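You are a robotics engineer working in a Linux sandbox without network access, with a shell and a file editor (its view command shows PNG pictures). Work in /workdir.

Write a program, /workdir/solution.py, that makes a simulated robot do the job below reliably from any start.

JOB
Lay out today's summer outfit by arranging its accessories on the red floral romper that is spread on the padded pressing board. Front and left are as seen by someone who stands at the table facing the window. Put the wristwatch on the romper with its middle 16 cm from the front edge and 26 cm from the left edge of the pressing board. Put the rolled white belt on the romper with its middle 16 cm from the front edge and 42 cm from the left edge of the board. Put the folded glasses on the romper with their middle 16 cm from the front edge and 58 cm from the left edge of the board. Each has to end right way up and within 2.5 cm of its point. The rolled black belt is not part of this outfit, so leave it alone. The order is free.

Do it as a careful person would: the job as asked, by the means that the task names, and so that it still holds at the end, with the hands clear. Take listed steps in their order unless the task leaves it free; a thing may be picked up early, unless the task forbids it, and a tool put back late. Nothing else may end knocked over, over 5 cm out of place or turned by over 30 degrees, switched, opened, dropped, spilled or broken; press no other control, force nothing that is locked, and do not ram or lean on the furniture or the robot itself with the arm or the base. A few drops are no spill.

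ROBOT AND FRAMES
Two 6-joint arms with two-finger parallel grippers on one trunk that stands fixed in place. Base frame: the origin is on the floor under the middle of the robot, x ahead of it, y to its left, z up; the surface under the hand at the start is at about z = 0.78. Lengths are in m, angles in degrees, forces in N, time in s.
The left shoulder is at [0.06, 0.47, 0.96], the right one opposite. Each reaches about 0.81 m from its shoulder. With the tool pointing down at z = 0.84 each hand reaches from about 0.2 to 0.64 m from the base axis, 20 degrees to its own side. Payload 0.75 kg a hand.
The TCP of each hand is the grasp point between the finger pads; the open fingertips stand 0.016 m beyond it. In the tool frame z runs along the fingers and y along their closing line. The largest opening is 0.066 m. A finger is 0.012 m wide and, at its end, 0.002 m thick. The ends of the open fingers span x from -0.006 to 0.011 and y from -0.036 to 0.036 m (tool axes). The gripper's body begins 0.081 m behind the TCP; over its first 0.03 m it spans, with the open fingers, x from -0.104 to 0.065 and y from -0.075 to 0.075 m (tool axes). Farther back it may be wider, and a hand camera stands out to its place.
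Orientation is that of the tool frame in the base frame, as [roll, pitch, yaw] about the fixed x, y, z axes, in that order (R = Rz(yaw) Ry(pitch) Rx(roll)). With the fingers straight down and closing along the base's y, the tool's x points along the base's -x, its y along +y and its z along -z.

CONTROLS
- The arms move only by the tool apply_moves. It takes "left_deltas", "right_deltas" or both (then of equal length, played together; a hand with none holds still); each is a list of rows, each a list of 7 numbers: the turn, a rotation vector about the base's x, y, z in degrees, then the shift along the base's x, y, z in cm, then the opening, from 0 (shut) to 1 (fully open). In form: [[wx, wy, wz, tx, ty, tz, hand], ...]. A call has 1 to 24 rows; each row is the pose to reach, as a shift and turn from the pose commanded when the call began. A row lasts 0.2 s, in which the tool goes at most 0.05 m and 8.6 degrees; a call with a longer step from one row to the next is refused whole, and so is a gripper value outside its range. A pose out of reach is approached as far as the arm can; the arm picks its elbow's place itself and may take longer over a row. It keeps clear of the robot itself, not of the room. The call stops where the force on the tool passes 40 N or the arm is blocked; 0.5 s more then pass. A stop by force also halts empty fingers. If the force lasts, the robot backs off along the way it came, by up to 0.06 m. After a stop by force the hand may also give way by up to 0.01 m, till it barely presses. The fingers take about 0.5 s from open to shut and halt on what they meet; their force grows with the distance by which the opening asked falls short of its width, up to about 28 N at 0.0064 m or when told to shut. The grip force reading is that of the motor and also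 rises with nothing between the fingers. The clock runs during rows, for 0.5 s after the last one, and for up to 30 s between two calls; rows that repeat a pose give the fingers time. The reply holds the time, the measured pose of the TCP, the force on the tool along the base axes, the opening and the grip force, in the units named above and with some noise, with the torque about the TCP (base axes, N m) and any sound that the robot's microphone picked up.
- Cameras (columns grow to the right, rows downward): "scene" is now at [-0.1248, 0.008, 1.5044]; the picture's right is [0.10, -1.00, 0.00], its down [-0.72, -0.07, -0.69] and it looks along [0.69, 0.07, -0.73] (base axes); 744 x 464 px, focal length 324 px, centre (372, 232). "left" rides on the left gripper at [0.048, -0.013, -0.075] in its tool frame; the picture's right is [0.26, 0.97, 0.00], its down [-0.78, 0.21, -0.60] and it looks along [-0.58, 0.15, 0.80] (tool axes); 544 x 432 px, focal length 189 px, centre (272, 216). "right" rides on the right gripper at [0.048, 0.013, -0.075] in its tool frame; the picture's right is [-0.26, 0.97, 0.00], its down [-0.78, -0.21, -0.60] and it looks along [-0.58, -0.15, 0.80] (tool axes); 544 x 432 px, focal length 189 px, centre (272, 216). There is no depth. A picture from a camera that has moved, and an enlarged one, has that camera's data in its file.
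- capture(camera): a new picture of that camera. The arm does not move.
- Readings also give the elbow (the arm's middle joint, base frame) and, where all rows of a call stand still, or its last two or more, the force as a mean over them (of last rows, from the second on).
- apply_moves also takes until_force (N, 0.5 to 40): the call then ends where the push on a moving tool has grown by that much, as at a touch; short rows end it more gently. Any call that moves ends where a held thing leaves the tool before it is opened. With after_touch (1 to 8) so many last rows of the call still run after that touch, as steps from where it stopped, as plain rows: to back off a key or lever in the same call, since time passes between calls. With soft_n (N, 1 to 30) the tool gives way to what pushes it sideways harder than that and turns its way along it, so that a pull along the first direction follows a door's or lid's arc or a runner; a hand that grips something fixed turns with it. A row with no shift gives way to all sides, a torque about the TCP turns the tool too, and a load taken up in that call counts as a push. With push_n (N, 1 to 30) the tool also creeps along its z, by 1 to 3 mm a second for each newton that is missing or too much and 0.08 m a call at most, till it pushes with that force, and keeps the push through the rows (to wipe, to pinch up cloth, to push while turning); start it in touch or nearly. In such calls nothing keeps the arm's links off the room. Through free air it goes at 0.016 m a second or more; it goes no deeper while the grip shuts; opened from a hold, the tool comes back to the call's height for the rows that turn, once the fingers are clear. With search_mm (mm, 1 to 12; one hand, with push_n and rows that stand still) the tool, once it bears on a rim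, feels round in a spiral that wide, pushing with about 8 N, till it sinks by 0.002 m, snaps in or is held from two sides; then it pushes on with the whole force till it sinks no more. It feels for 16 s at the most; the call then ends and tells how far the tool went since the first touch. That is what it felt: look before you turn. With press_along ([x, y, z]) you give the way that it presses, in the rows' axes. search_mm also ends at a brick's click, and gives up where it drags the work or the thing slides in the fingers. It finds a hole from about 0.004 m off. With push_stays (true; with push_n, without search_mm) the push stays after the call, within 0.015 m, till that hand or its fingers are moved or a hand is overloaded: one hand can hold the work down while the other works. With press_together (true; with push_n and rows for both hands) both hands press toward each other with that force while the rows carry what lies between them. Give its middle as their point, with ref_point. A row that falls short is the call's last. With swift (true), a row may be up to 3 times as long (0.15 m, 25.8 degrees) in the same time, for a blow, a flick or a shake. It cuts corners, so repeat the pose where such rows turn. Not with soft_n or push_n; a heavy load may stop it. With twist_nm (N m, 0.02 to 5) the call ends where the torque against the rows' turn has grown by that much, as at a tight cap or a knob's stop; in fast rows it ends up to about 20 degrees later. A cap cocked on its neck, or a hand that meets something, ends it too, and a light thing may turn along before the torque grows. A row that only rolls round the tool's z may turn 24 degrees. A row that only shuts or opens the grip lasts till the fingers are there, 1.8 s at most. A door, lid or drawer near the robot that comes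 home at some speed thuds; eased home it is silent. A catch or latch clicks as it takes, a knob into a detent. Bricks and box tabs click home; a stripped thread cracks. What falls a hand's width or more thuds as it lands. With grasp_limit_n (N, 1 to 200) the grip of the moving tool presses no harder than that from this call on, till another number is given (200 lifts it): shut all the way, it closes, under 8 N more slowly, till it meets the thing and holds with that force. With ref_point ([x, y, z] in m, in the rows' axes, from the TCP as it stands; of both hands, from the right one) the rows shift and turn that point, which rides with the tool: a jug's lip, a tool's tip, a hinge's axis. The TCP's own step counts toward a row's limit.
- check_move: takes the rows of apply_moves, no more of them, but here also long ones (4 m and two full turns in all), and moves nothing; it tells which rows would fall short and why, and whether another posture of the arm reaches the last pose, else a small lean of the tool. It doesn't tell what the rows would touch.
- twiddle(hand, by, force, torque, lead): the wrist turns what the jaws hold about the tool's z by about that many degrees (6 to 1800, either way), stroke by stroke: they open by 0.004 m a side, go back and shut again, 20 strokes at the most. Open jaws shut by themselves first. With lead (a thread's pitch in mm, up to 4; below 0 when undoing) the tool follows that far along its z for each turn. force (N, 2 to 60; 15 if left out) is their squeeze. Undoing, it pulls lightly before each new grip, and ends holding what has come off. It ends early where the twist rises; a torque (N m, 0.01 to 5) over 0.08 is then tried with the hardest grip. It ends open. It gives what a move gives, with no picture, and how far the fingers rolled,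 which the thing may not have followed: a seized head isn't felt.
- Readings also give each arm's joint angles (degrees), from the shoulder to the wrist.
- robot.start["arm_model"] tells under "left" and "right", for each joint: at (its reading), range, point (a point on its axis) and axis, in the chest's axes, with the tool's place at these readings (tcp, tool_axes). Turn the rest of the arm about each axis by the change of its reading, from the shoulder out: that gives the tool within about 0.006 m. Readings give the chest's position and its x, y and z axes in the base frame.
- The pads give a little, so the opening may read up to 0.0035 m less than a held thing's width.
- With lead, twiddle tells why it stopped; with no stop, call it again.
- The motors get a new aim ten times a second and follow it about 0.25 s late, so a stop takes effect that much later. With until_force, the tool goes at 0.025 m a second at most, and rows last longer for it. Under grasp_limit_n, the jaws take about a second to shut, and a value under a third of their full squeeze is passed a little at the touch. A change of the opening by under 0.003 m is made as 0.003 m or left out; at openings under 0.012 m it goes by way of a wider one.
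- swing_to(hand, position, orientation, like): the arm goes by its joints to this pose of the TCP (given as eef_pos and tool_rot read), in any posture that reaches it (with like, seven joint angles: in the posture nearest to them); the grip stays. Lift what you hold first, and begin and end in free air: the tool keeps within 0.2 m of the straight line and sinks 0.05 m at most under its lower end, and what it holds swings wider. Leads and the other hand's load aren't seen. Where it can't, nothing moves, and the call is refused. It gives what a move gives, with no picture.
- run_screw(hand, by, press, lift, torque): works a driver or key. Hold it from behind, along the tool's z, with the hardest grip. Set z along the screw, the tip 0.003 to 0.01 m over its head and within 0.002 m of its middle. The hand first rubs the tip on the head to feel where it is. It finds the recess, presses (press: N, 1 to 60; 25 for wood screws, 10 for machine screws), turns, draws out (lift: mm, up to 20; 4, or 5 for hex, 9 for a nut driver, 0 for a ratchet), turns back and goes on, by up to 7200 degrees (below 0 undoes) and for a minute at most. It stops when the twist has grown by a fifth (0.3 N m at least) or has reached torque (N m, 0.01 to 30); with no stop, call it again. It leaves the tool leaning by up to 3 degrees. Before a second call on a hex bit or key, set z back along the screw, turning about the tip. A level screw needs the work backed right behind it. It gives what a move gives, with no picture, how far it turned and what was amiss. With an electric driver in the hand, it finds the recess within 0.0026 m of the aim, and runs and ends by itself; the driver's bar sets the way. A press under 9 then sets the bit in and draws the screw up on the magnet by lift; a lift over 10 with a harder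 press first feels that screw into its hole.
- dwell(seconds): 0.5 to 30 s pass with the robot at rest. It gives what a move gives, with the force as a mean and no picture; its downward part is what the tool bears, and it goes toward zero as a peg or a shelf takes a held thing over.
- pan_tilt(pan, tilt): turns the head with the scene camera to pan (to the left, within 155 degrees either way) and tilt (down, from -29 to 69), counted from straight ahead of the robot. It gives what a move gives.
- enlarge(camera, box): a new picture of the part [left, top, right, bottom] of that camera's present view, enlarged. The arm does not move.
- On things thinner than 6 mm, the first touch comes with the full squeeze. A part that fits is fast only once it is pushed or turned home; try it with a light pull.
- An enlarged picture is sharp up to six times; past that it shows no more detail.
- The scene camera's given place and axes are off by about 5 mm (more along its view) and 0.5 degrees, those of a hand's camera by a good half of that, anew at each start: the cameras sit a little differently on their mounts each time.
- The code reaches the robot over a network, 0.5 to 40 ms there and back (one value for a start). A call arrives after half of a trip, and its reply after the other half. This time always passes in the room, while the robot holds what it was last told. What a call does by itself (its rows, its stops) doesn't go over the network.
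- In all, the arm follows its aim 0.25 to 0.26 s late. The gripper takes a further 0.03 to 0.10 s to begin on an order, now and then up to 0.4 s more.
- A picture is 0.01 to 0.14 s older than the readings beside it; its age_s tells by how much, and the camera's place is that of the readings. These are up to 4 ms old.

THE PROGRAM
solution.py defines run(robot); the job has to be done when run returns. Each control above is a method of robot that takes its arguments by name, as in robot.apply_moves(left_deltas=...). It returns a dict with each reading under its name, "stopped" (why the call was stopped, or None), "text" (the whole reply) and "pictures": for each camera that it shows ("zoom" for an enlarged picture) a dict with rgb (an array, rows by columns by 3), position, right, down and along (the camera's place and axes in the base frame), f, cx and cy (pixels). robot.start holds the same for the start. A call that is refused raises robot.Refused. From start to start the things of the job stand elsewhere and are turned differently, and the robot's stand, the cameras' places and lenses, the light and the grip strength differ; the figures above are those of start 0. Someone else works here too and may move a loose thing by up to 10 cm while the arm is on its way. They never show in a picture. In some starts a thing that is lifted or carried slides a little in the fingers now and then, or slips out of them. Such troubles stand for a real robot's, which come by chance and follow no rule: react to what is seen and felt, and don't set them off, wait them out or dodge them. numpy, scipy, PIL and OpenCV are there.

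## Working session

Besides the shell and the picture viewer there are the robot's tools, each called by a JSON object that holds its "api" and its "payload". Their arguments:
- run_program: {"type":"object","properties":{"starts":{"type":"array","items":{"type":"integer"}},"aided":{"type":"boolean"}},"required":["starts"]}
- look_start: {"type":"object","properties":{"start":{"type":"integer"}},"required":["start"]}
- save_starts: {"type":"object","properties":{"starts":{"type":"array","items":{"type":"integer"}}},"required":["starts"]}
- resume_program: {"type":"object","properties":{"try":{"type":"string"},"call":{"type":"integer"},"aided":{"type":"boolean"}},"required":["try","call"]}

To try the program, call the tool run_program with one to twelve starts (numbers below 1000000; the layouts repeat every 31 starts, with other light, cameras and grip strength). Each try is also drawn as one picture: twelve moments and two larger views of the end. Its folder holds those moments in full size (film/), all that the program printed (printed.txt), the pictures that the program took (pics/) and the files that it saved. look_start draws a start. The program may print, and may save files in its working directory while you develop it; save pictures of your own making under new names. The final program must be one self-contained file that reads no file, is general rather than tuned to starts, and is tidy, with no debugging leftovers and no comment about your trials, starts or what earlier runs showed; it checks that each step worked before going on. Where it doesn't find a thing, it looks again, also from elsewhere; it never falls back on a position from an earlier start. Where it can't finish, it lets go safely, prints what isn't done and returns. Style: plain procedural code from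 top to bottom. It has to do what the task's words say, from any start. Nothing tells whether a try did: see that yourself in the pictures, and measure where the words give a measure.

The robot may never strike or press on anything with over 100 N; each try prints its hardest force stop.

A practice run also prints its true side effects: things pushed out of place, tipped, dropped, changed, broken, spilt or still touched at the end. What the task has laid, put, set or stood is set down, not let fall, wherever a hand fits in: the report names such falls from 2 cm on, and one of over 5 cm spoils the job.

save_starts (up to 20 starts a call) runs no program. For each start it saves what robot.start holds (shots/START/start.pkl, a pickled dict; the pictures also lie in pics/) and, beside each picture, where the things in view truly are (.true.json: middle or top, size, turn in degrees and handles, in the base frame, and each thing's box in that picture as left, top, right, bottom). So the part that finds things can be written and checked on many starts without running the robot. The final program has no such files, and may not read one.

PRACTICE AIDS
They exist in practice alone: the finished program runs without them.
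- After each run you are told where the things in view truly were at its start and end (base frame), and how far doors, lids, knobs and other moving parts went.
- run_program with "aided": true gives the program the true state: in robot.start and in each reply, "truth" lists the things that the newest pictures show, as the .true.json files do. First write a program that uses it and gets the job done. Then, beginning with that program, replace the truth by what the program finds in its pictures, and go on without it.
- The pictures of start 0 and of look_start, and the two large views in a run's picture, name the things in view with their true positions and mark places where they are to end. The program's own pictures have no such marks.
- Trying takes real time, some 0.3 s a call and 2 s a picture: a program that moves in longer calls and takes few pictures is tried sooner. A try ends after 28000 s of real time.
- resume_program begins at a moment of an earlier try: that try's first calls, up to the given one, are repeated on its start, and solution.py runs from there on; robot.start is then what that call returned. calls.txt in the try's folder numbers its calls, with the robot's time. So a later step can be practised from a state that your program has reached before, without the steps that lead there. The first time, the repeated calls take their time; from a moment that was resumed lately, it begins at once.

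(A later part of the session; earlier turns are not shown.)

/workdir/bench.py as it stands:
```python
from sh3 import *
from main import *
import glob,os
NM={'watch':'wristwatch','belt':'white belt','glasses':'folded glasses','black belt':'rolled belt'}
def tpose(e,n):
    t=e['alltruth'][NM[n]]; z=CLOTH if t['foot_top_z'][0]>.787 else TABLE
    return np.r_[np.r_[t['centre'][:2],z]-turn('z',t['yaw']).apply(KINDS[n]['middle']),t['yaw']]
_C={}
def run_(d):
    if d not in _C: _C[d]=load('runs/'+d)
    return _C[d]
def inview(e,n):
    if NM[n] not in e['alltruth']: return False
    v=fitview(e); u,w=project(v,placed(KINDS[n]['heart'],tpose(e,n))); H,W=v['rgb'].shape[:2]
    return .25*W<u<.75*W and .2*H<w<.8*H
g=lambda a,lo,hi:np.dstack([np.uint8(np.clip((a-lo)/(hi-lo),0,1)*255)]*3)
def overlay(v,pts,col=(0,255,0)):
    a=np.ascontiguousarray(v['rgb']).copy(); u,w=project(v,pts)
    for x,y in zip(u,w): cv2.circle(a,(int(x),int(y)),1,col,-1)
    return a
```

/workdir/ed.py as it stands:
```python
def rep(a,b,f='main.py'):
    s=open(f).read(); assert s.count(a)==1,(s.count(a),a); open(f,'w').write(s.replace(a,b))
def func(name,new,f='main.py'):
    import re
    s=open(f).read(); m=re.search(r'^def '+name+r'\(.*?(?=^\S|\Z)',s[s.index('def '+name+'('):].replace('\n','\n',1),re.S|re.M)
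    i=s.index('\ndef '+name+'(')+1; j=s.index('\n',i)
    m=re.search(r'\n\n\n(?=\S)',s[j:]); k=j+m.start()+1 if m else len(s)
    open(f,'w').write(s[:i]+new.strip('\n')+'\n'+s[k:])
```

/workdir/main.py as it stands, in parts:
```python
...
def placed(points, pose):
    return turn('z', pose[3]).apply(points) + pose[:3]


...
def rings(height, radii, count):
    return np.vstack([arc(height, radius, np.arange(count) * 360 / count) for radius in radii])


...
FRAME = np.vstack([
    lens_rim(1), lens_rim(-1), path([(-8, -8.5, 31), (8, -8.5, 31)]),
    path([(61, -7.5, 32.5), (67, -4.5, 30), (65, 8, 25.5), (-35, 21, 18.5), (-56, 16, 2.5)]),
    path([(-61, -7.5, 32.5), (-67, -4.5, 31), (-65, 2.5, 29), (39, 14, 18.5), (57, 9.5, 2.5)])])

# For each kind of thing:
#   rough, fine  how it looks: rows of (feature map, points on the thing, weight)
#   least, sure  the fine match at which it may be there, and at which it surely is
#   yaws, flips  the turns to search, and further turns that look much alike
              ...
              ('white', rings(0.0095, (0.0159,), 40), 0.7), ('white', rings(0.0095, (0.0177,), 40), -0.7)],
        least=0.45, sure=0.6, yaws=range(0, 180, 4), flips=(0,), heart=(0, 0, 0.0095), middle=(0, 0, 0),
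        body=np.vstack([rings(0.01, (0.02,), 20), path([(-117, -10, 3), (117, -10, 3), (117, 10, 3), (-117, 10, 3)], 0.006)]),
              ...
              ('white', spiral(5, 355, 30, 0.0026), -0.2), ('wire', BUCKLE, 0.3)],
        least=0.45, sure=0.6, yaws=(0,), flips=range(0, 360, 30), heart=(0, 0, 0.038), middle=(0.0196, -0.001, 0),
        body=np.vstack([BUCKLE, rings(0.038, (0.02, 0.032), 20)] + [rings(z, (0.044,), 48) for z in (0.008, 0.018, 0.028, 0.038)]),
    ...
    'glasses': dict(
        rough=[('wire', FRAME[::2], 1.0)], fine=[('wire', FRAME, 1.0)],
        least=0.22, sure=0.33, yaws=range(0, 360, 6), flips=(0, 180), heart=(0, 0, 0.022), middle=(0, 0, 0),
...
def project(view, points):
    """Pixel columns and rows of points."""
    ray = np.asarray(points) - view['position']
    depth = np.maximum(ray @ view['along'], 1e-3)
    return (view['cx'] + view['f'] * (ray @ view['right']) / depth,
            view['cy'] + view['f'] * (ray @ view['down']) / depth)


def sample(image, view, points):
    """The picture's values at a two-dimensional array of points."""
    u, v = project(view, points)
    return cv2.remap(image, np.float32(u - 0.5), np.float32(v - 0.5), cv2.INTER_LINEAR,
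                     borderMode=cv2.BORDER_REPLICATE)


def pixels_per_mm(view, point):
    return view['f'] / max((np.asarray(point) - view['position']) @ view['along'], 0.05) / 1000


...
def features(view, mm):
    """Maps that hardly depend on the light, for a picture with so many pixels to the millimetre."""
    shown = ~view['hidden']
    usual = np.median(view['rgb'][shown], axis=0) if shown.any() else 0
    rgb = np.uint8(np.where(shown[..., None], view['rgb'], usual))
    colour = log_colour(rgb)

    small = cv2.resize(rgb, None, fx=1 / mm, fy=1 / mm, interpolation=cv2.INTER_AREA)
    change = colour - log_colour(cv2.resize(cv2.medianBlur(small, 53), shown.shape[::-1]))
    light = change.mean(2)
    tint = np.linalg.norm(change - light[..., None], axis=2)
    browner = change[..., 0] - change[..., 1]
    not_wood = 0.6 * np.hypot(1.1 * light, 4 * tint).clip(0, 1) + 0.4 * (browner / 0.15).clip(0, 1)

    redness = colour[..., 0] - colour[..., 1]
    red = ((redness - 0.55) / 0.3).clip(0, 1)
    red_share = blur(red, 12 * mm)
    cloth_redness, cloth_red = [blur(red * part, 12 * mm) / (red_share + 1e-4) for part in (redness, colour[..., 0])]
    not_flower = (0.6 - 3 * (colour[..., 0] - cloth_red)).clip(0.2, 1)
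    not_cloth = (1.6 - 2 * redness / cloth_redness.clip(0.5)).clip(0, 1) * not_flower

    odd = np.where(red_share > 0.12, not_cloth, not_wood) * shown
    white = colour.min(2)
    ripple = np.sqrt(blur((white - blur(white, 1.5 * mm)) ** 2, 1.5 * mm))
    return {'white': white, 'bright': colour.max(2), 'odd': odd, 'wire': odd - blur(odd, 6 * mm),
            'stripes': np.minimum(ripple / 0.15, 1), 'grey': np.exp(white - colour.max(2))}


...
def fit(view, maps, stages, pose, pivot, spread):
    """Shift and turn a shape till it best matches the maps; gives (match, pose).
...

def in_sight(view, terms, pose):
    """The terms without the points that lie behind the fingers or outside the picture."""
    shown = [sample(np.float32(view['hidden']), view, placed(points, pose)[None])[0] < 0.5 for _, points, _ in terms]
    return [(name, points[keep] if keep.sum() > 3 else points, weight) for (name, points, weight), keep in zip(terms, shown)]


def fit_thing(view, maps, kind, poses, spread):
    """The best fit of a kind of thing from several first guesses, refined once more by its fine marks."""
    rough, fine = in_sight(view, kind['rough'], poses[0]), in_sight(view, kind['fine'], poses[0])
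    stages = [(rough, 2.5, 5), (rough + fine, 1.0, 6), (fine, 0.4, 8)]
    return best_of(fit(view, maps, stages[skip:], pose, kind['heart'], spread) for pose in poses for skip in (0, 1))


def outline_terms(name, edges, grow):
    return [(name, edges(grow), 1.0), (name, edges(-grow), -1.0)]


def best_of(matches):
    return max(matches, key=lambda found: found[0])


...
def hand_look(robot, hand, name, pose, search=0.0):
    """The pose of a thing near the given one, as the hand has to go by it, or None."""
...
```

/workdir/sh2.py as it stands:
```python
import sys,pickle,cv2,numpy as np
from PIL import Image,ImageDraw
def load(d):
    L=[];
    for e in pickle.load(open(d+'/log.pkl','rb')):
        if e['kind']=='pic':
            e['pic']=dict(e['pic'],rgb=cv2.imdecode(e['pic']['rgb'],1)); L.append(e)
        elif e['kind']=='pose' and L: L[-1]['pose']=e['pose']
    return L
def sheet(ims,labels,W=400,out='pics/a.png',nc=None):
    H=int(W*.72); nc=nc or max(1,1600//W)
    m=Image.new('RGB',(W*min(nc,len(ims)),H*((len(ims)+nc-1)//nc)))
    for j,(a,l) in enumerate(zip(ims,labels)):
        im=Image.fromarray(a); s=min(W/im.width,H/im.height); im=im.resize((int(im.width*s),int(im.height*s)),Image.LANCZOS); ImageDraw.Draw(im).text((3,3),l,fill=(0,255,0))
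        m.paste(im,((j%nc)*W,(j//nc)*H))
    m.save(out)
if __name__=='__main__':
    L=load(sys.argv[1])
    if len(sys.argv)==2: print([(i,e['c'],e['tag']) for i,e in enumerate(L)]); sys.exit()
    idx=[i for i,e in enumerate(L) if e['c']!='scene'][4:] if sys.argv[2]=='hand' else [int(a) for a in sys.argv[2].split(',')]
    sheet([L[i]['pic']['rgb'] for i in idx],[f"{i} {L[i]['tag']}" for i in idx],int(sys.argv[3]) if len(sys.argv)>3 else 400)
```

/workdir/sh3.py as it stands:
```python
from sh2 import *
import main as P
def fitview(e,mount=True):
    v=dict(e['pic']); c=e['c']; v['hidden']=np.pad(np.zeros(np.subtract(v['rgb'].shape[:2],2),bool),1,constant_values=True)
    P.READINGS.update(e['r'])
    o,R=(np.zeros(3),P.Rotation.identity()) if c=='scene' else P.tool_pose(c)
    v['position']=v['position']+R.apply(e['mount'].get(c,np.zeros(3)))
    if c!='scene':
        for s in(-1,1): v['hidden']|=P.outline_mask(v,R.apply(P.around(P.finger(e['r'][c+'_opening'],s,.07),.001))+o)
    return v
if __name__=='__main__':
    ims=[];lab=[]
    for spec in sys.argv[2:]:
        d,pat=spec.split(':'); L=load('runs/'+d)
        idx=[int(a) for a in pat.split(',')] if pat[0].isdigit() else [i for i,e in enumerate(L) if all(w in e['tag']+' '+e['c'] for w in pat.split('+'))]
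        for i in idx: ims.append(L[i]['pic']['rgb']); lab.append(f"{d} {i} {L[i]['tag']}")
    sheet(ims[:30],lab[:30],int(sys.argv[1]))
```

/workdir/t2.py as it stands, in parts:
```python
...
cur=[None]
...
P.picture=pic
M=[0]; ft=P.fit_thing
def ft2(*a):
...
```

```bash
cd /workdir && R="007_start9 008_start9 008_start8 008_start7 008_start1"; python t2.py hand watch $R | cut -d' ' -f1-3,5-
```

```text
007_start9 11 hand_look z0.78 h 82 m 1.09 [-3.  10.9 -6.1  0.3] 0.5s
007_start9 16 hand_look z0.78 h 80 m 1.09 [-3.  10.8 -5.7  0.2] 0.4s
007_start9 21 hand_look z0.78 h 80 m 1.09 [-3.2 10.5 -5.9  0.5] 0.4s
007_start9 26 hand_look z0.78 h 81 m 1.10 [-3.  10.4 -5.8  0.2] 0.4s
007_start9 31 hand_look z0.78 h 79 m 1.09 [-2.8 10.5 -5.8  0.5] 0.4s
007_start9 36 hand_look z0.78 h 81 m 1.06 [-2.9 10.8 -5.4  0.6] 0.4s
007_start9 37 hand_look z0.78 h 36 m 0.98 [-6.6  8.4 -8.2  0.1] 0.4s
007_start9 38 hand_look z0.78 h 36 m 0.97 [-6.7  8.6 -8.   0.3] 0.4s
007_start9 39 hand_look z0.78 h 11 m 0.82 [-9.8  5.6 -9.9 -1.1] 0.4s
008_start9 11 hand_look z0.78 h 72 m 0.89 [-4.7 11.2 -7.8  0.3] 0.4s
008_start9 12 hand_look z0.78 h 35 m 0.49 [-3.2 41.7 -0.2  1. ] 0.4s
008_start9 20 hand_look z0.78 h 69 m 0.94 [ -6.8  11.3 -11.5   0. ] 0.4s
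008_start9 21 hand_look z0.78 h 31 m 0.91 [ -8.6   9.6 -10.3   0.5] 0.4s
008_start9 22 hand_look z0.78 h 35 m 0.96 [ -8.1   9.1 -10.1   0.5] 0.4s
008_start9 23 hand_look z0.78 h 31 m 0.86 [ -8.5   9.3 -10.5   0. ] 0.4s
008_start9 24 hand_look z0.78 h 26 m 0.86 [-8.6  8.7 -9.8  0.1] 0.4s
008_start9 25 hand_look z0.78 h 24 m 0.87 [-8.4  8.8 -9.8  0.2] 0.4s
008_start9 26 hand_look z0.78 h 29 m 0.91 [-8.5  9.1 -9.9  0.3] 0.4s
008_start9 31 hand_look z0.78 h 68 m 0.94 [ -6.6  11.2 -11.2   0.1] 0.4s
008_start9 32 hand_look z0.78 h 33 m 0.90 [ -8.4   9.1 -10.6   0.3] 0.4s
008_start9 33 hand_look z0.78 h 15 m 0.85 [-9.2 10.1 -9.2  0.7] 0.3s
008_start8 11 hand_look z0.78 h 68 m 0.46 [ 0.6 -2.7  1.7  0.4] 0.5s
008_start8 19 hand_look z0.78 h 72 m 0.61 [ -2.7 -10.2  -0.8   1. ] 0.4s
008_start8 20 hand_look z0.78 h 42 m 0.80 [ -0.1 -12.9  -4.1   2. ] 0.4s
008_start8 21 hand_look z0.78 h 43 m 0.81 [ -0.2 -12.9  -4.    2.1] 0.4s
008_start8 22 hand_look z0.78 h 43 m 0.80 [ -0.4 -12.8  -3.6   2. ] 0.4s
008_start8 23 hand_look z0.78 h 23 m 0.81 [  1.5 -11.6  -2.7   2.3] 0.4s
008_start8 28 hand_look z0.78 h 72 m 0.60 [ -3.  -10.8  -0.8   0.9] 0.4s
008_start8 29 hand_look z0.78 h 43 m 0.81 [ -0.2 -12.8  -4.1   1.9] 0.4s
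008_start8 30 hand_look z0.78 h 43 m 0.82 [ -0.4 -12.6  -4.    2. ] 0.4s
008_start8 31 hand_look z0.78 h 43 m 0.79 [ -0.2 -12.6  -3.4   1.9] 0.4s
008_start8 32 hand_look z0.78 h 43 m 0.80 [ -0.5 -12.6  -3.7   2. ] 0.4s
008_start8 33 hand_look z0.78 h 22 m 0.82 [  1.4 -11.8  -3.    2.1] 0.4s
008_start8 36 after z0.794 h 40 m 0.98 [ 4.  -0.2 -7.1  1.1] 0.5s
008_start8 37 after z0.794 h 71 m 0.92 [-0.2  2.  -5.9  1.3] 0.5s
008_start7 11 hand_look z0.78 h 66 m 0.90 [-2.3 -0.  -1.7 -0.8] 0.5s
008_start7 12 hand_look z0.78 h 43 m 0.87 [-1.1 -0.1 -1.4 -0.9] 0.4s
008_start7 13 hand_look z0.78 h 18 m 0.84 [-1.5 -0.2 -0.4 -0. ] 0.4s
008_start7 18 hand_look z0.78 h 67 m 0.94 [-2.4 -0.3 -1.8 -1.1] 0.4s
008_start7 19 hand_look z0.78 h 43 m 0.86 [-1.   0.3 -1.2 -2.6] 0.4s
008_start7 20 hand_look z0.78 h 18 m 0.84 [-1.4 -0.1 -0.3 -1.3] 0.3s
008_start7 25 hand_look z0.78 h 67 m 0.90 [-2.8  0.7 -1.4 -0.9] 0.4s
008_start7 26 hand_look z0.78 h 44 m 0.87 [-1.1  0.3 -1.  -2.4] 0.4s
008_start7 27 hand_look z0.78 h 20 m 0.92 [-1.3  0.8 -0.3 -1.1] 0.4s
008_start1 11 hand_look z0.78 h 71 m 0.69 [1.4 4.5 1.3 3.6] 0.5s
008_start1 12 hand_look z0.78 h 45 m 1.15 [-1.8  1.5 -2.2  4.3] 0.4s
008_start1 20 hand_look z0.78 h 70 m 0.73 [1.7 4.6 1.  3.6] 0.4s
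008_start1 21 hand_look z0.78 h 46 m 0.93 [ 0.6  4.  -0.1  3.8] 0.4s
008_start1 22 hand_look z0.78 h 19 m 0.83 [1.5 5.3 0.1 3.3] 0.4s
008_start1 25 after z0.794 h 46 m 0.76 [-3.4  3.4  5.5  2. ] 0.5s
008_start1 26 after z0.794 h 65 m 0.72 [-3.2  5.4  5.5  2.2] 0.5s
```

View /workdir/pics/a.png

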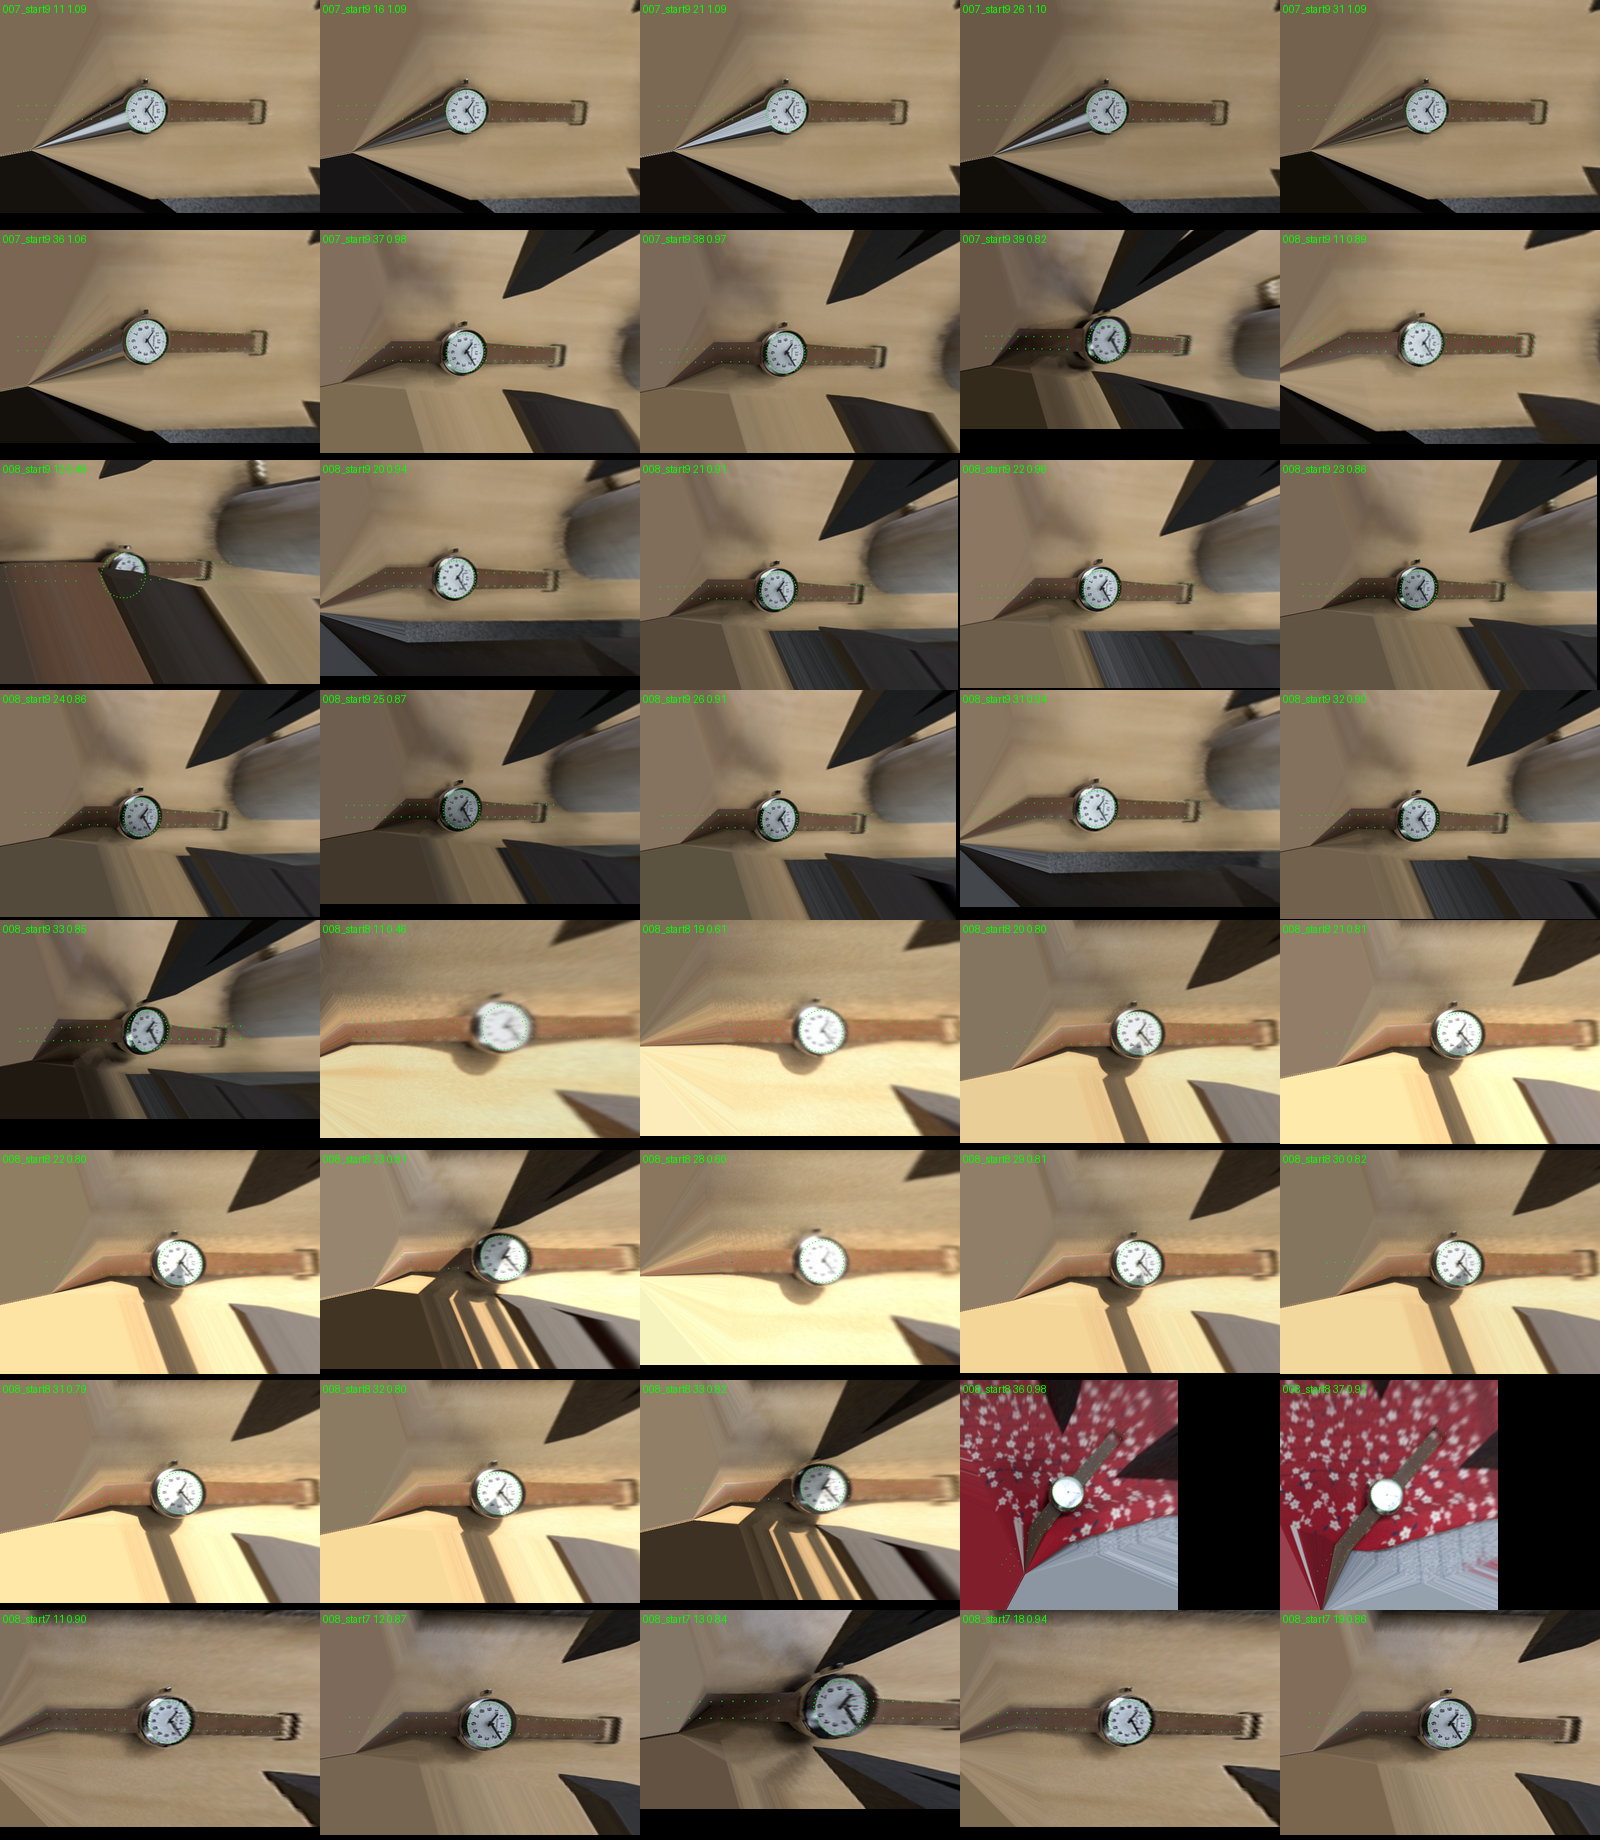

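```bash
cd /workdir && R="007_start9 008_start9 008_start8 008_start7 008_start1"; (python t2.py hand belt $R > o1.txt & python t2.py hand glasses $R > o2.txt; wait); cat o1.txt o2.txt | cut -d' ' -f1-3,5- | sed 's/_start/s/; s/hand_look//; s/ [0-9.]*s$//' | paste - - | column -t -s$'\t'
```

```text
bash: column: command not found
```

```bash
cd /workdir && cat o1.txt o2.txt | cut -d' ' -f1-3,5- | sed 's/_start/s/; s/hand_look//; s/ [0-9.]*s$//; s/z0.78 //' | tr -s ' ' | paste - - -
```

```text
007s9 51 h 96 m 0.82 [10. -0.5 1.9 0. ]	007s9 52 h 65 m 0.89 [ 8.3 -0.4 -0.2 0. ]	007s9 53 h 66 m 0.89 [ 8. -1.5 -1.6 0. ]
007s9 54 h 57 m 0.80 [ 7.7 -1. -1.7 0. ]	007s9 65 h 94 m 0.77 [ 9.9 -0.3 2.2 0. ]	007s9 66 h 65 m 0.87 [ 8.2 -0.6 -0.4 0. ]
007s9 67 h 66 m 0.87 [ 8.2 -0.6 -0.1 0. ]	007s9 68 h 65 m 0.86 [ 7.8 -1.3 -1.2 0. ]	007s9 69 h 64 m 0.87 [ 8.2 -0.2 -0. 0. ]
007s9 70 h 64 m 0.85 [ 8.1 -0.7 -1.2 0. ]	007s9 71 h 65 m 0.88 [ 8.3 -0.3 -0.2 0. ]	007s9 72 h 40 m 0.77 [ 6.3 -0.2 -0.7 0. ]
007s9 83 h 97 m 0.83 [ 9.2 -0.4 2.2 0. ]	007s9 84 h 67 m 0.89 [ 7.9 -0.7 -0.2 0. ]	007s9 85 h 56 m 0.82 [ 6.7 -0.3 -0.3 0. ]
007s9 96 h 96 m 0.79 [10.1 -0. 1.8 0. ]	007s9 97 h 62 m 0.86 [ 8.3 0.1 -0.5 0. ]	007s9 98 h 65 m 0.89 [ 8. -0.8 -1.3 0. ]
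007s9 99 h 64 m 0.86 [8.3 0.1 0.1 0. ]	007s9 100 h 40 m 0.76 [ 6.5 0.3 -0.6 0. ]	007s9 111 h 98 m 0.84 [ 9.7 -0.4 2.2 0. ]
007s9 112 h 64 m 0.85 [ 7.6 -0.4 -0.4 0. ]	007s9 113 h 48 m 0.80 [ 7.4 -0.6 -0.8 0. ]	007s9 124 h 96 m 0.79 [ 9.7 -0.8 2.2 0. ]
007s9 125 h 65 m 0.87 [ 8.2 -0.7 -0. 0. ]	007s9 126 h 48 m 0.81 [ 7.3 -0.1 -1. 0. ]	008s9 38 h 99 m 0.82 [ 9.8 -0.6 2.4 0. ]
008s9 39 h 66 m 0.90 [ 8.4 -0.5 0.3 0. ]	008s9 40 h 41 m 0.78 [ 7.3 1.3 -0.2 0. ]	008s9 45 h 100 m 0.81 [ 9.2 -0.4 2.3 0. ]
008s9 46 h 66 m 0.88 [ 7.7 -0.1 0.6 0. ]	008s9 47 h 41 m 0.80 [ 6.6 0.6 -0.2 0. ]	008s9 52 h 100 m 0.82 [ 9.3 -0.9 3.1 0. ]
008s9 53 h 67 m 0.91 [ 7.7 -0.7 0.7 0. ]	008s9 54 h 41 m 0.79 [ 6.8 -0.1 0.4 0. ]	008s8 49 h 97 m 1.24 [-3.1 0.5 -8.2 0. ]
008s8 50 h 64 m 1.10 [-2. -1.4 -8.4 0. ]	008s8 51 h 60 m 1.15 [-2. -1.8 -7.6 0. ]	008s8 52 h 57 m 1.15 [-1.7 -1.9 -7.4 0. ]
008s8 53 h 39 m 0.97 [-1.6 -2.8 -7.4 0. ]	008s8 65 h 97 m 1.25 [-3.8 -0.2 -8. 0. ]	008s8 66 h 55 m 1.14 [-1.8 -2.7 -7.5 0. ]
008s8 67 h 59 m 1.15 [-2. -2.2 -7.1 0. ]	008s8 68 h 39 m 0.98 [-1.2 -3.1 -7.1 0. ]	008s8 80 h 100 m 1.23 [-3.2 0.1 -7.4 0. ]
008s8 81 h 56 m 1.15 [-1.6 -1.9 -7.1 0. ]	008s8 82 h 57 m 1.13 [-2. -2.3 -7.4 0. ]	008s8 83 h 39 m 0.98 [-2.3 -2.3 -7.2 0. ]
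008s7 32 h 99 m 1.14 [ 2. -5.3 -2.2 0. ]	008s7 33 h 60 m 0.26 None	008s7 41 h 99 m 1.16 [ 1.8 -5.9 -1.9 0. ]
008s7 42 h 70 m 1.08 [ 2.3 -5.2 -1.6 0. ]	008s7 43 h 63 m 1.04 [ 2.9 -5. -1.8 0. ]	008s7 44 h 40 m 0.93 [ 2.9 -5.6 -1.8 0. ]
008s7 49 h 100 m 1.19 [ 1.2 -5.9 -2. 0. ]	008s7 50 h 72 m 1.06 [ 1.9 -5.5 -1.9 0. ]	008s7 51 h 63 m 0.99 [ 1.9 -5.3 -1.5 0. ]
008s7 52 h 55 m 1.05 [ 1.9 -4.7 -1.7 0. ]	008s1 38 h 100 m 1.00 [8.5 8.7 5.5 0. ]	008s1 39 h 70 m 0.88 [5.3 8. 2.2 0. ]
008s1 40 h 68 m 0.87 [5.1 8.8 2.5 0. ]	008s1 41 h 57 m 0.89 [3.8 7.8 1.8 0. ]	008s1 53 h 98 m 0.97 [7.9 8.8 5.6 0. ]
008s1 54 h 69 m 0.88 [5.1 8.3 2.4 0. ]	008s1 55 h 68 m 0.85 [4.5 8.8 3.1 0. ]	008s1 56 h 41 m 0.85 [2.6 8.9 1.1 0. ]
008s1 68 h 99 m 1.01 [7.2 8.7 5. 0. ]	008s1 69 h 75 m 0.92 [5. 8.9 3.5 0. ]	008s1 70 h 49 m 0.90 [2.7 9. 1.1 0. ]
008s1 73 after z0.794 h 70 m 1.22 [-1.6 4.3 -6. 0. ]	008s1 74 after z0.794 h 98 m 1.19 [-0.1 3. -5.4 0. ]	007s9 137 h 108 m 0.33 [11.5 -5.6 5.5 1.4]
007s9 138 h 83 m 0.42 [ 7.7 -5.1 1.1 1.9]	007s9 152 h 113 m 0.43 [ 6.2 -7.1 9.5 -0.2]	007s9 153 h 85 m 0.44 [ 5.8 -6.5 7.3 0.2]
007s9 154 h 41 m 0.26 [-28.8 -8.8 -14.5 2.6]	007s9 165 h 110 m 0.36 [ 7.9 -6.2 5.7 1.3]	007s9 166 h 83 m 0.38 [ 5.5 -4.7 8.3 0.7]
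007s9 167 h 43 m 0.33 [ 6.3 -3.6 4.6 2.3]	007s9 178 h 106 m 0.33 [ 9.8 -5.2 5.5 1.6]	007s9 179 h 81 m 0.34 [ 8.3 -4.6 5.5 1.1]
007s9 180 h 40 m 0.30 [ 7.5 -3.6 3. 2.4]	007s9 196 z0.794 h 110 m 0.37 [-0.5 -4.6 6.4 0.5]	007s9 212 z0.794 h 110 m 0.38 [-0.4 -4.9 6.6 0.5]
008s9 59 h 114 m 0.34 [11.5 -6.2 5.6 2.2]	008s9 60 h 80 m 0.33 [ 9.5 -4.9 5.7 1.7]	008s9 61 h 40 m 0.32 [ 8.7 -3.7 4.3 2.6]
008s9 64 after z0.794 h 79 m 0.40 [ 0.2 -6.9 2.3 -0.9]	008s9 65 after z0.794 h 112 m 0.38 [ 0.3 -9.2 2.1 -1.6]	008s8 95 h 113 m 0.40 [ -4.2 -0.1 -10.3 -1.2]
008s8 96 h 64 m 0.33 [ -4.1 -2.6 -11.5 -0.7]	008s8 97 h 62 m 0.34 [ -4.9 -2.6 -10. -1.8]	008s8 98 h 26 m 0.38 [-3.5 -3.9 -7.2 -1.4]
008s8 101 after z0.794 h 72 m 0.42 [-2. -1.4 -2.6 -0.1]	008s8 102 after z0.794 h 98 m 0.43 [ 2.2 -1.2 -4.7 -0.6]	008s7 57 h 112 m 0.41 [-2.5 -7.5 -3.5 1.4]
008s7 58 h 74 m 0.39 [-1.7 -6.4 -2.4 1.7]	008s7 59 h 31 m 0.36 [-0.5 -6. -0.8 1.4]	008s7 62 after z0.794 h 72 m 0.38 [-2.6 -6.6 -2.9 1. ]
008s7 63 after z0.794 h 110 m 0.36 [-2.9 -6.6 -5.4 1.9]	008s1 86 h 112 m 0.35 [19.3 -1.1 9.3 5.5]	008s1 87 h 87 m 0.35 [14.4 -0.2 7.7 5.7]
008s1 88 h 85 m 0.32 [18.7 -0.5 5.5 4.6]	008s1 89 h 87 m 0.33 [29.4 -1.2 -0.4 4.1]	008s1 90 h 44 m 0.31 [12.4 2. 5. 5.2]
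008s1 93 after z0.794 h 82 m 0.45 [ 4. 0.5 10. 2.1]	008s1 94 after z0.794 h 114 m 0.50 [ 5.7 -2.8 10.6 2.2]	
```

```bash
cd /workdir && cat > t3.py <<'EOF'
from t2 import *
ims=[];lab=[]
for d,i in(('008_start1',87),('008_start1',89),('007_start9',138),('008_start8',96)):
    e=run_(d)[i]; cur[0]=e; p=tpose(e,'glasses'); q=P.hand_look(None,e['c'],'glasses',p,search=.03); v=M[1]; F=features(v,3)
    u,w=project(v,placed(FRAME,q)); sl=np.s_[max(int(w.min())-30,0):int(w.max())+30,max(int(u.min())-50,0):int(u.max())+50]
    ims.append(np.hstack([overlay(v,placed(FRAME,q))[sl],g(F['odd'],0,1)[sl]])); lab.append(f'{d} {i} {M[0]:.2f}')
sheet(ims,lab,700,nc=2)
EOF
python t3.py
```

```text
(no output)
```

View /workdir/pics/a.png

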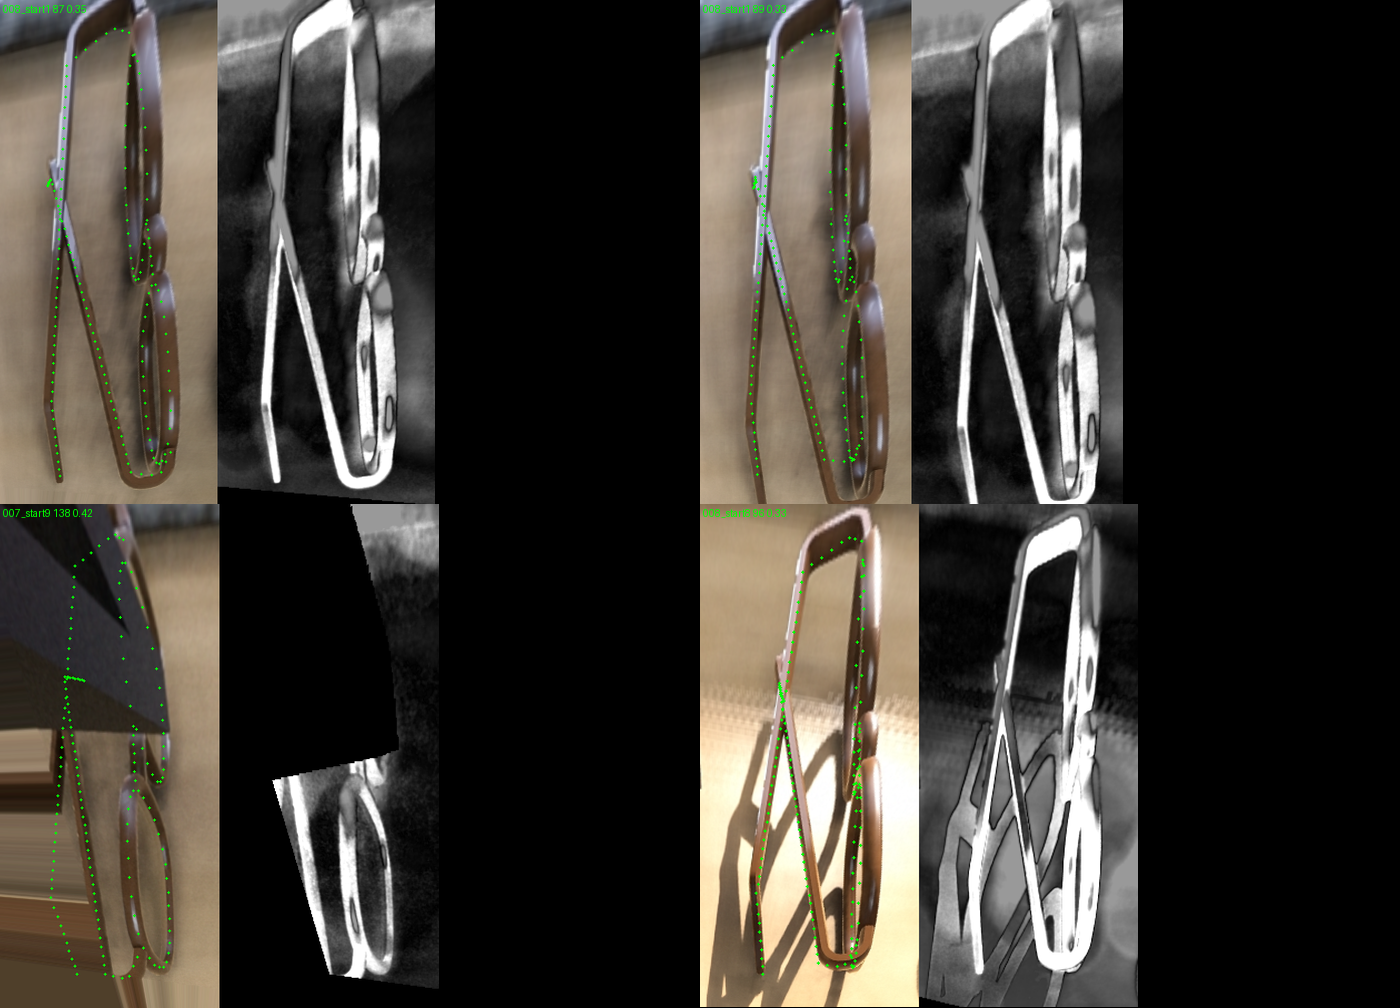

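```bash
cd /workdir && cat > e4.py <<'EOF'
from ed import *
func('in_sight','''
def in_sight(view, terms, pose, clear):
    """The terms without their hidden points.

    Points that stand for the ground beside a thing also have to be clear of the thing itself.
    """
    pixels = [np.stack(project(view, placed(points, pose)), -1) for _, points, _ in terms]
    itself = cKDTree(pixels[0])
    clear = 1000 * clear * pixels_per_mm(view, pose[:3])
    seen = []
    for (name, points, weight), at in zip(terms, pixels):
        keep = sample(np.float32(view['hidden']), view, placed(points, pose)[None])[0] < 0.5
        if weight < 0:
            keep &= itself.query(at)[0] >= clear
        seen.append((name, points[keep] if keep.sum() > 3 else points, weight))
    return seen
''')
func('fit_thing','''
def fit_thing(view, maps, kind, poses, spread):
    """The best (match, pose) of a kind of thing, from several first guesses."""
    fits = []
    for pose in poses:
        rough, fine = [in_sight(view, kind[marks], pose, kind['clear']) for marks in ('rough', 'fine')]
        stages = [(rough, 2.5, 5), (rough + fine, 1.0, 6), (fine, 0.4, 8)]
        fits += [fit(view, maps, stages[skip:], pose, kind['heart'], spread) for skip in (0, 1)]
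    return best_of(fits)
''')
rep("fine=[('wire', FRAME, 1.0)],","fine=[('odd', FRAME, 1.0), ('odd', HALO, -1.0)], clear=0.004,")
rep("least=0.45, sure=0.6, yaws=range(0, 180, 4)","clear=0, least=0.45, sure=0.6, yaws=range(0, 180, 4)")
rep("least=0.45, sure=0.6, yaws=(0,)","clear=0, least=0.45, sure=0.6, yaws=(0,)")
rep("\n\n# For each kind of thing:","\nHALO = np.vstack([FRAME + shift for shift in rings(0, (0.0045,), 4)])\n\n# For each kind of thing:")
rep("""    not_wood = 0.6 * np.hypot(1.1 * light, 4 * tint).clip(0, 1) + 0.4 * (browner / 0.15).clip(0, 1)
""","""    bluer = change[..., 2] - change[..., 0]
    not_wood = 0.6 * np.hypot(1.1 * light, 4 * tint).clip(0, 1) + 0.4 * np.maximum(browner / 0.15, bluer / 0.4).clip(0, 1)
""")
EOF
python e4.py; R="007_start9 008_start9 008_start8 008_start7 008_start1"; (python t2.py scene glasses $R > o1.txt & python t2.py hand glasses $R > o2.txt; wait); cat > fmt.sh <<'EOF'
cut -d' ' -f1-3,5- | sed 's/_start/s/; s/hand_look//; s/ [0-9.]*s$//; s/z0.78 //' | tr -s ' ' | paste - - -
EOF
cat o2.txt | bash fmt.sh; grep THERE o1.txt | bash fmt.sh;  grep none o1.txt | awk '{print $7}' | sort -r | head -8 | xargs; python t3.py
```

```text
007s9 137 h 108 m 0.59 [10. -4.9 7.8 1.2]	007s9 138 h 83 m 0.64 [ 6.2 -5.2 2. 1.7]	007s9 152 h 113 m 0.65 [ 7. -7.7 7.8 0. ]
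007s9 153 h 85 m 0.68 [ 5.8 -6.5 7.1 0.5]	007s9 154 h 41 m 0.40 [-37.8 -5.7 -4.8 1. ]	007s9 165 h 110 m 0.56 [ 6.7 -4.6 9.1 0.8]
007s9 166 h 83 m 0.61 [ 7.2 -5.6 5.6 1.4]	007s9 167 h 43 m 0.56 [ 7. -2.6 7.7 0.5]	007s9 178 h 106 m 0.56 [ 9.3 -4.4 8.2 0.3]
007s9 179 h 81 m 0.57 [ 6.8 -4.2 7.8 1. ]	007s9 180 h 40 m 0.49 [ 7.7 -2.5 7.1 0.8]	007s9 196 z0.794 h 110 m 0.59 [ 0.9 -5. 5. 0.3]
007s9 212 z0.794 h 110 m 0.59 [ 2.6 -6.8 3. 0.1]	008s9 59 h 114 m 0.57 [ 8.9 -4.9 8.6 1.2]	008s9 60 h 80 m 0.59 [ 8.2 -4.5 7.3 1.4]
008s9 61 h 40 m 0.56 [ 7.7 -2.7 6.9 1.5]	008s9 64 after z0.794 h 79 m 0.60 [ 2. -6.2 4.2 0.2]	008s9 65 after z0.794 h 112 m 0.59 [ 1.9 -8.2 4.8 -0.2]
008s8 95 h 113 m 0.52 [-4.3 0.1 -8.9 -1.7]	008s8 96 h 64 m 0.40 [ -5.3 -2.3 -11.5 -1.6]	008s8 97 h 62 m 0.39 [-4.8 -2.5 -9.5 -1. ]
008s8 98 h 26 m 0.37 [-4.7 -3.8 -6.3 -1.4]	008s8 101 after z0.794 h 72 m 0.56 [-3.7 -1.1 -1.7 -0.3]	008s8 102 after z0.794 h 98 m 0.60 [-1.1 -0.7 -3.2 -0.2]
008s7 57 h 112 m 0.61 [-5.2 -5.6 1.1 0.3]	008s7 58 h 74 m 0.60 [-3.9 -5. 1.9 0.3]	008s7 59 h 31 m 0.47 [-2.1 -4.5 2.4 0.2]
008s7 62 after z0.794 h 72 m 0.54 [-3.1 -6.3 -2.2 0.9]	008s7 63 after z0.794 h 110 m 0.54 [-3.8 -5.8 -3.6 1.8]	008s1 86 h 112 m 0.57 [15.9 0.7 13.5 4.4]
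008s1 87 h 87 m 0.61 [13.4 0.2 9.8 5.1]	008s1 88 h 85 m 0.58 [18.7 1.2 9. 3.9]	008s1 89 h 87 m 0.58 [18.9 1.3 9.4 3.9]
008s1 90 h 44 m 0.51 [11.8 3.9 8. 5. ]	008s1 93 after z0.794 h 82 m 0.68 [ 3.7 -0. 8.7 2.9]	008s1 94 after z0.794 h 114 m 0.75 [ 6.1 -3.1 9.3 2.6]
007s9 9 glasses m 0.69 glasses [-9.8 -3.8 0. -0.6]	007s9 150 glasses m 0.68 glasses [-8.7 -4.2 0. -0.6]	007s9 163 glasses m 0.68 glasses [-9.3 -3.5 0. -0.5]
007s9 176 glasses m 0.67 glasses [-9.5 -3.9 0. -1.1]	007s9 189 glasses z0.794 m 0.57 glasses [-13.5 -6.1 0. -1.4]	007s9 194 glasses z0.794 m 0.57 glasses [-11.6 -5. 0. -1. ]
007s9 205 glasses z0.794 m 0.56 glasses [-13.8 -6. 0. -1.4]	008s9 9 glasses m 0.69 glasses [-9.8 -3.9 0. -0.6]	008s9 68 glasses z0.794 m 0.59 glasses [-12.2 -6.6 0. -1.7]
008s8 9 glasses m 0.67 glasses [ 0.8 -7.5 0. -0.7]	008s8 112 glasses z0.794 m 0.63 glasses [ -1.5 -9.5 0. 359.7]	008s8 114 glasses z0.794 m 0.63 glasses [ -1.7 -9.4 0. 359.9]
008s7 9 glasses m 0.69 glasses [ 4.1 2.7 0. -0.1]	008s7 66 glasses z0.794 m 0.57 glasses [ 0.6 3.3 0. -0. ]	008s7 70 glasses z0.794 m 0.57 glasses [ 0.6 3.2 0. -0.1]
008s1 9 glasses m 0.67 glasses [ 0.1 0.7 0. -0.8]	008s1 18 glasses m 0.68 glasses [ 0.2 0.8 0. -0.8]	008s1 104 glasses z0.794 m 0.61 glasses [ 1. -0.2 0. -0.2]
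0.27 0.26 0.26 0.25 0.25 0.25 0.23 0.23
```

View /workdir/pics/a.png

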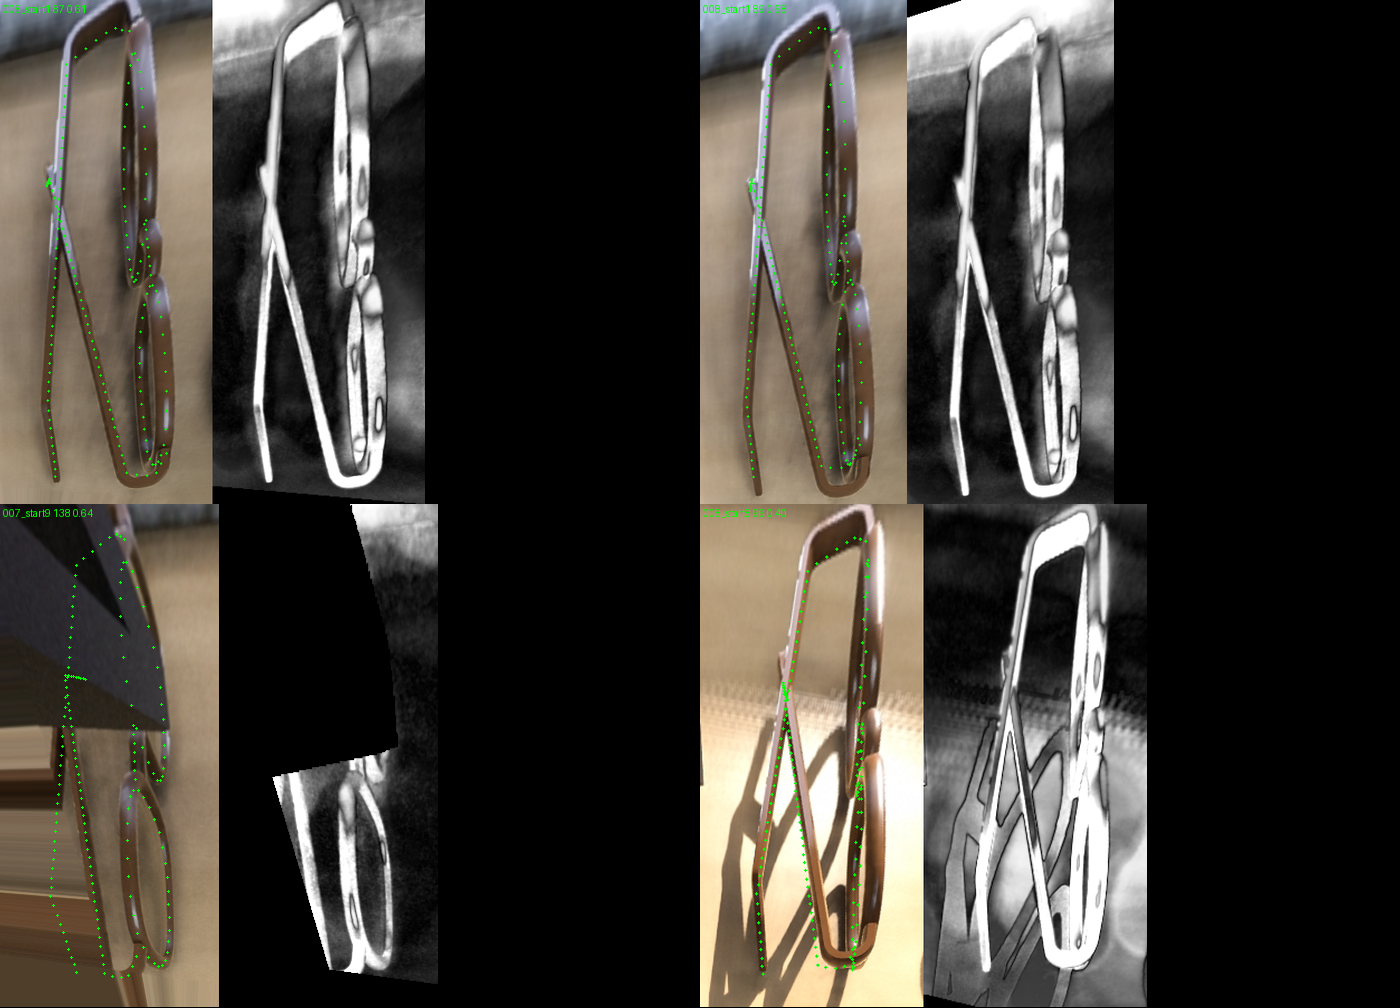

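```bash
cd /workdir && python sh3.py 520 008_start1:41,56,70 008_start7:52,44 007_start9:54; grep -h -A3 "make_plan: belt" runs/008_start7/log.txt | head -5 | cut -c1-200; grep -n "creep: False" -B7 runs/008_start7/log.txt | sed -n 1,200p | grep -v '^--' | cut -c1-150 | tail -18
```

```text
make_plan: belt right point [ 0.003 -0.029  0.039] z [ 0.5736  0.     -0.8192] az 0 turn 0 strain 0.00 0.00 clear 79 82
> take right belt
    #91 t82 r cmd [  6.1 304.3 -98.1] got [   3.9  298.1 -101.3] at [0.3031, -0.1704, 0.9207] F[-4.6, -13.0, -0.6] o 0.0481 j6 49.7  
    #92 t83 r cmd [  2.2   6.2 -46.8] got [  5.1  12.6 -41.8] at [0.3082, -0.1578, 0.8789] F[0.3, 3.4, 6.2] o 0.0481 j6 43.2  
--
242-    #145 t123 r cmd [ 4.1  1.5 -3.1] got [ 3.7 -2.6 -6. ] at [0.3201, -0.082, 0.8372] F[-6.2, -9.7, 4.4] o 0.0481 j6 41.1  
243-    #146 t124 r cmd [ 4.3  4.6 -2.7] got [ 3.6  4.3 -1.8] at [0.3237, -0.0777, 0.8354] F[-6.7, -12.1, 5.5] o 0.0479 j6 40.6  
244-    #147 t125 r cmd [ 2.9  0.6 -4.1] got [3.1 2.7 0. ] at [0.3268, -0.075, 0.8354] F[-7.0, -12.5, 9.2] o 0.0479 j6 40.1  
245-    #148 t126 r cmd [ 0.9 -2.  -5.7] got [ 2.8  3.  -0.5] at [0.3296, -0.072, 0.8349] F[-5.3, -7.6, 12.2] o 0.0479 j6 39.7  
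246-    #149 t126 r cmd [-0.6 -4.8 -7. ] got [ 0.2  0.1 -0.2] at [0.3298, -0.0719, 0.8347] F[-6.0, -6.7, 17.7] o 0.0479 j6 39.7  
247-    #150 t127 r cmd [-0.7 -4.9 -7. ] got [ 0.1  0.  -0.1] at [0.3299, -0.0719, 0.8346] F[-3.2, 4.0, 21.5] o 0.0481 j6 39.7  
248-    #151 t128 r cmd [-0.7 -4.9 -7. ] got [ 0.1 -0.1 -0.1] at [0.33, -0.072, 0.8345] F[-1.8, 9.6, 27.7] o 0.0481 j6 39.7  
249:creep: False left [  6.1  -3.9 -16.9]
313-    #193 t162 r cmd [-0.6  1.2 -5. ] got [-1.5  1.4 -6.6] at [0.6247, -0.2733, 0.8421] F[-7.6, -3.9, 2.9] o 0.0393 j6 59.0  
314-    #194 t162 r cmd [ 0.9 -0.2 -5. ] got [-0.4 -0.2 -6.2] at [0.6243, -0.2735, 0.8359] F[-4.9, -2.4, 4.4] o 0.0393 j6 58.8  
315-    #195 t163 r cmd [ 1.3  0.  -5. ] got [ 1.5  1.7 -3.8] at [0.6258, -0.2718, 0.8321] F[0.0, 0.0, 4.6] o 0.0393 j6 57.9  
316-    #196 t164 r cmd [-0.2 -1.7 -5. ] got [ 0.9 -0.6 -3.5] at [0.6267, -0.2724, 0.8286] F[5.2, 3.5, 5.3] o 0.0393 j6 57.3  
317-    #197 t165 r cmd [-1.1 -1.1 -5. ] got [-1.  -1.1 -5.5] at [0.6257, -0.2735, 0.8231] F[1.8, 0.8, 4.8] o 0.0393 j6 57.2  
318-    #198 t165 r cmd [-0.1  0.  -5. ] got [ 1.5 -0.4 -0.5] at [0.6272, -0.2739, 0.8226] F[2.8, 3.1, 7.6] o 0.0393 j6 56.7  
319-    #199 t166 r cmd [-1.6  0.4 -5. ] got [ 0.5 -2.5 -1. ] at [0.6277, -0.2764, 0.8216] F[-14.2, -8.5, 8.0] o 0.0393 j6 56.5  
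320:creep: False left [ -2.1   2.9 -12.2]
```

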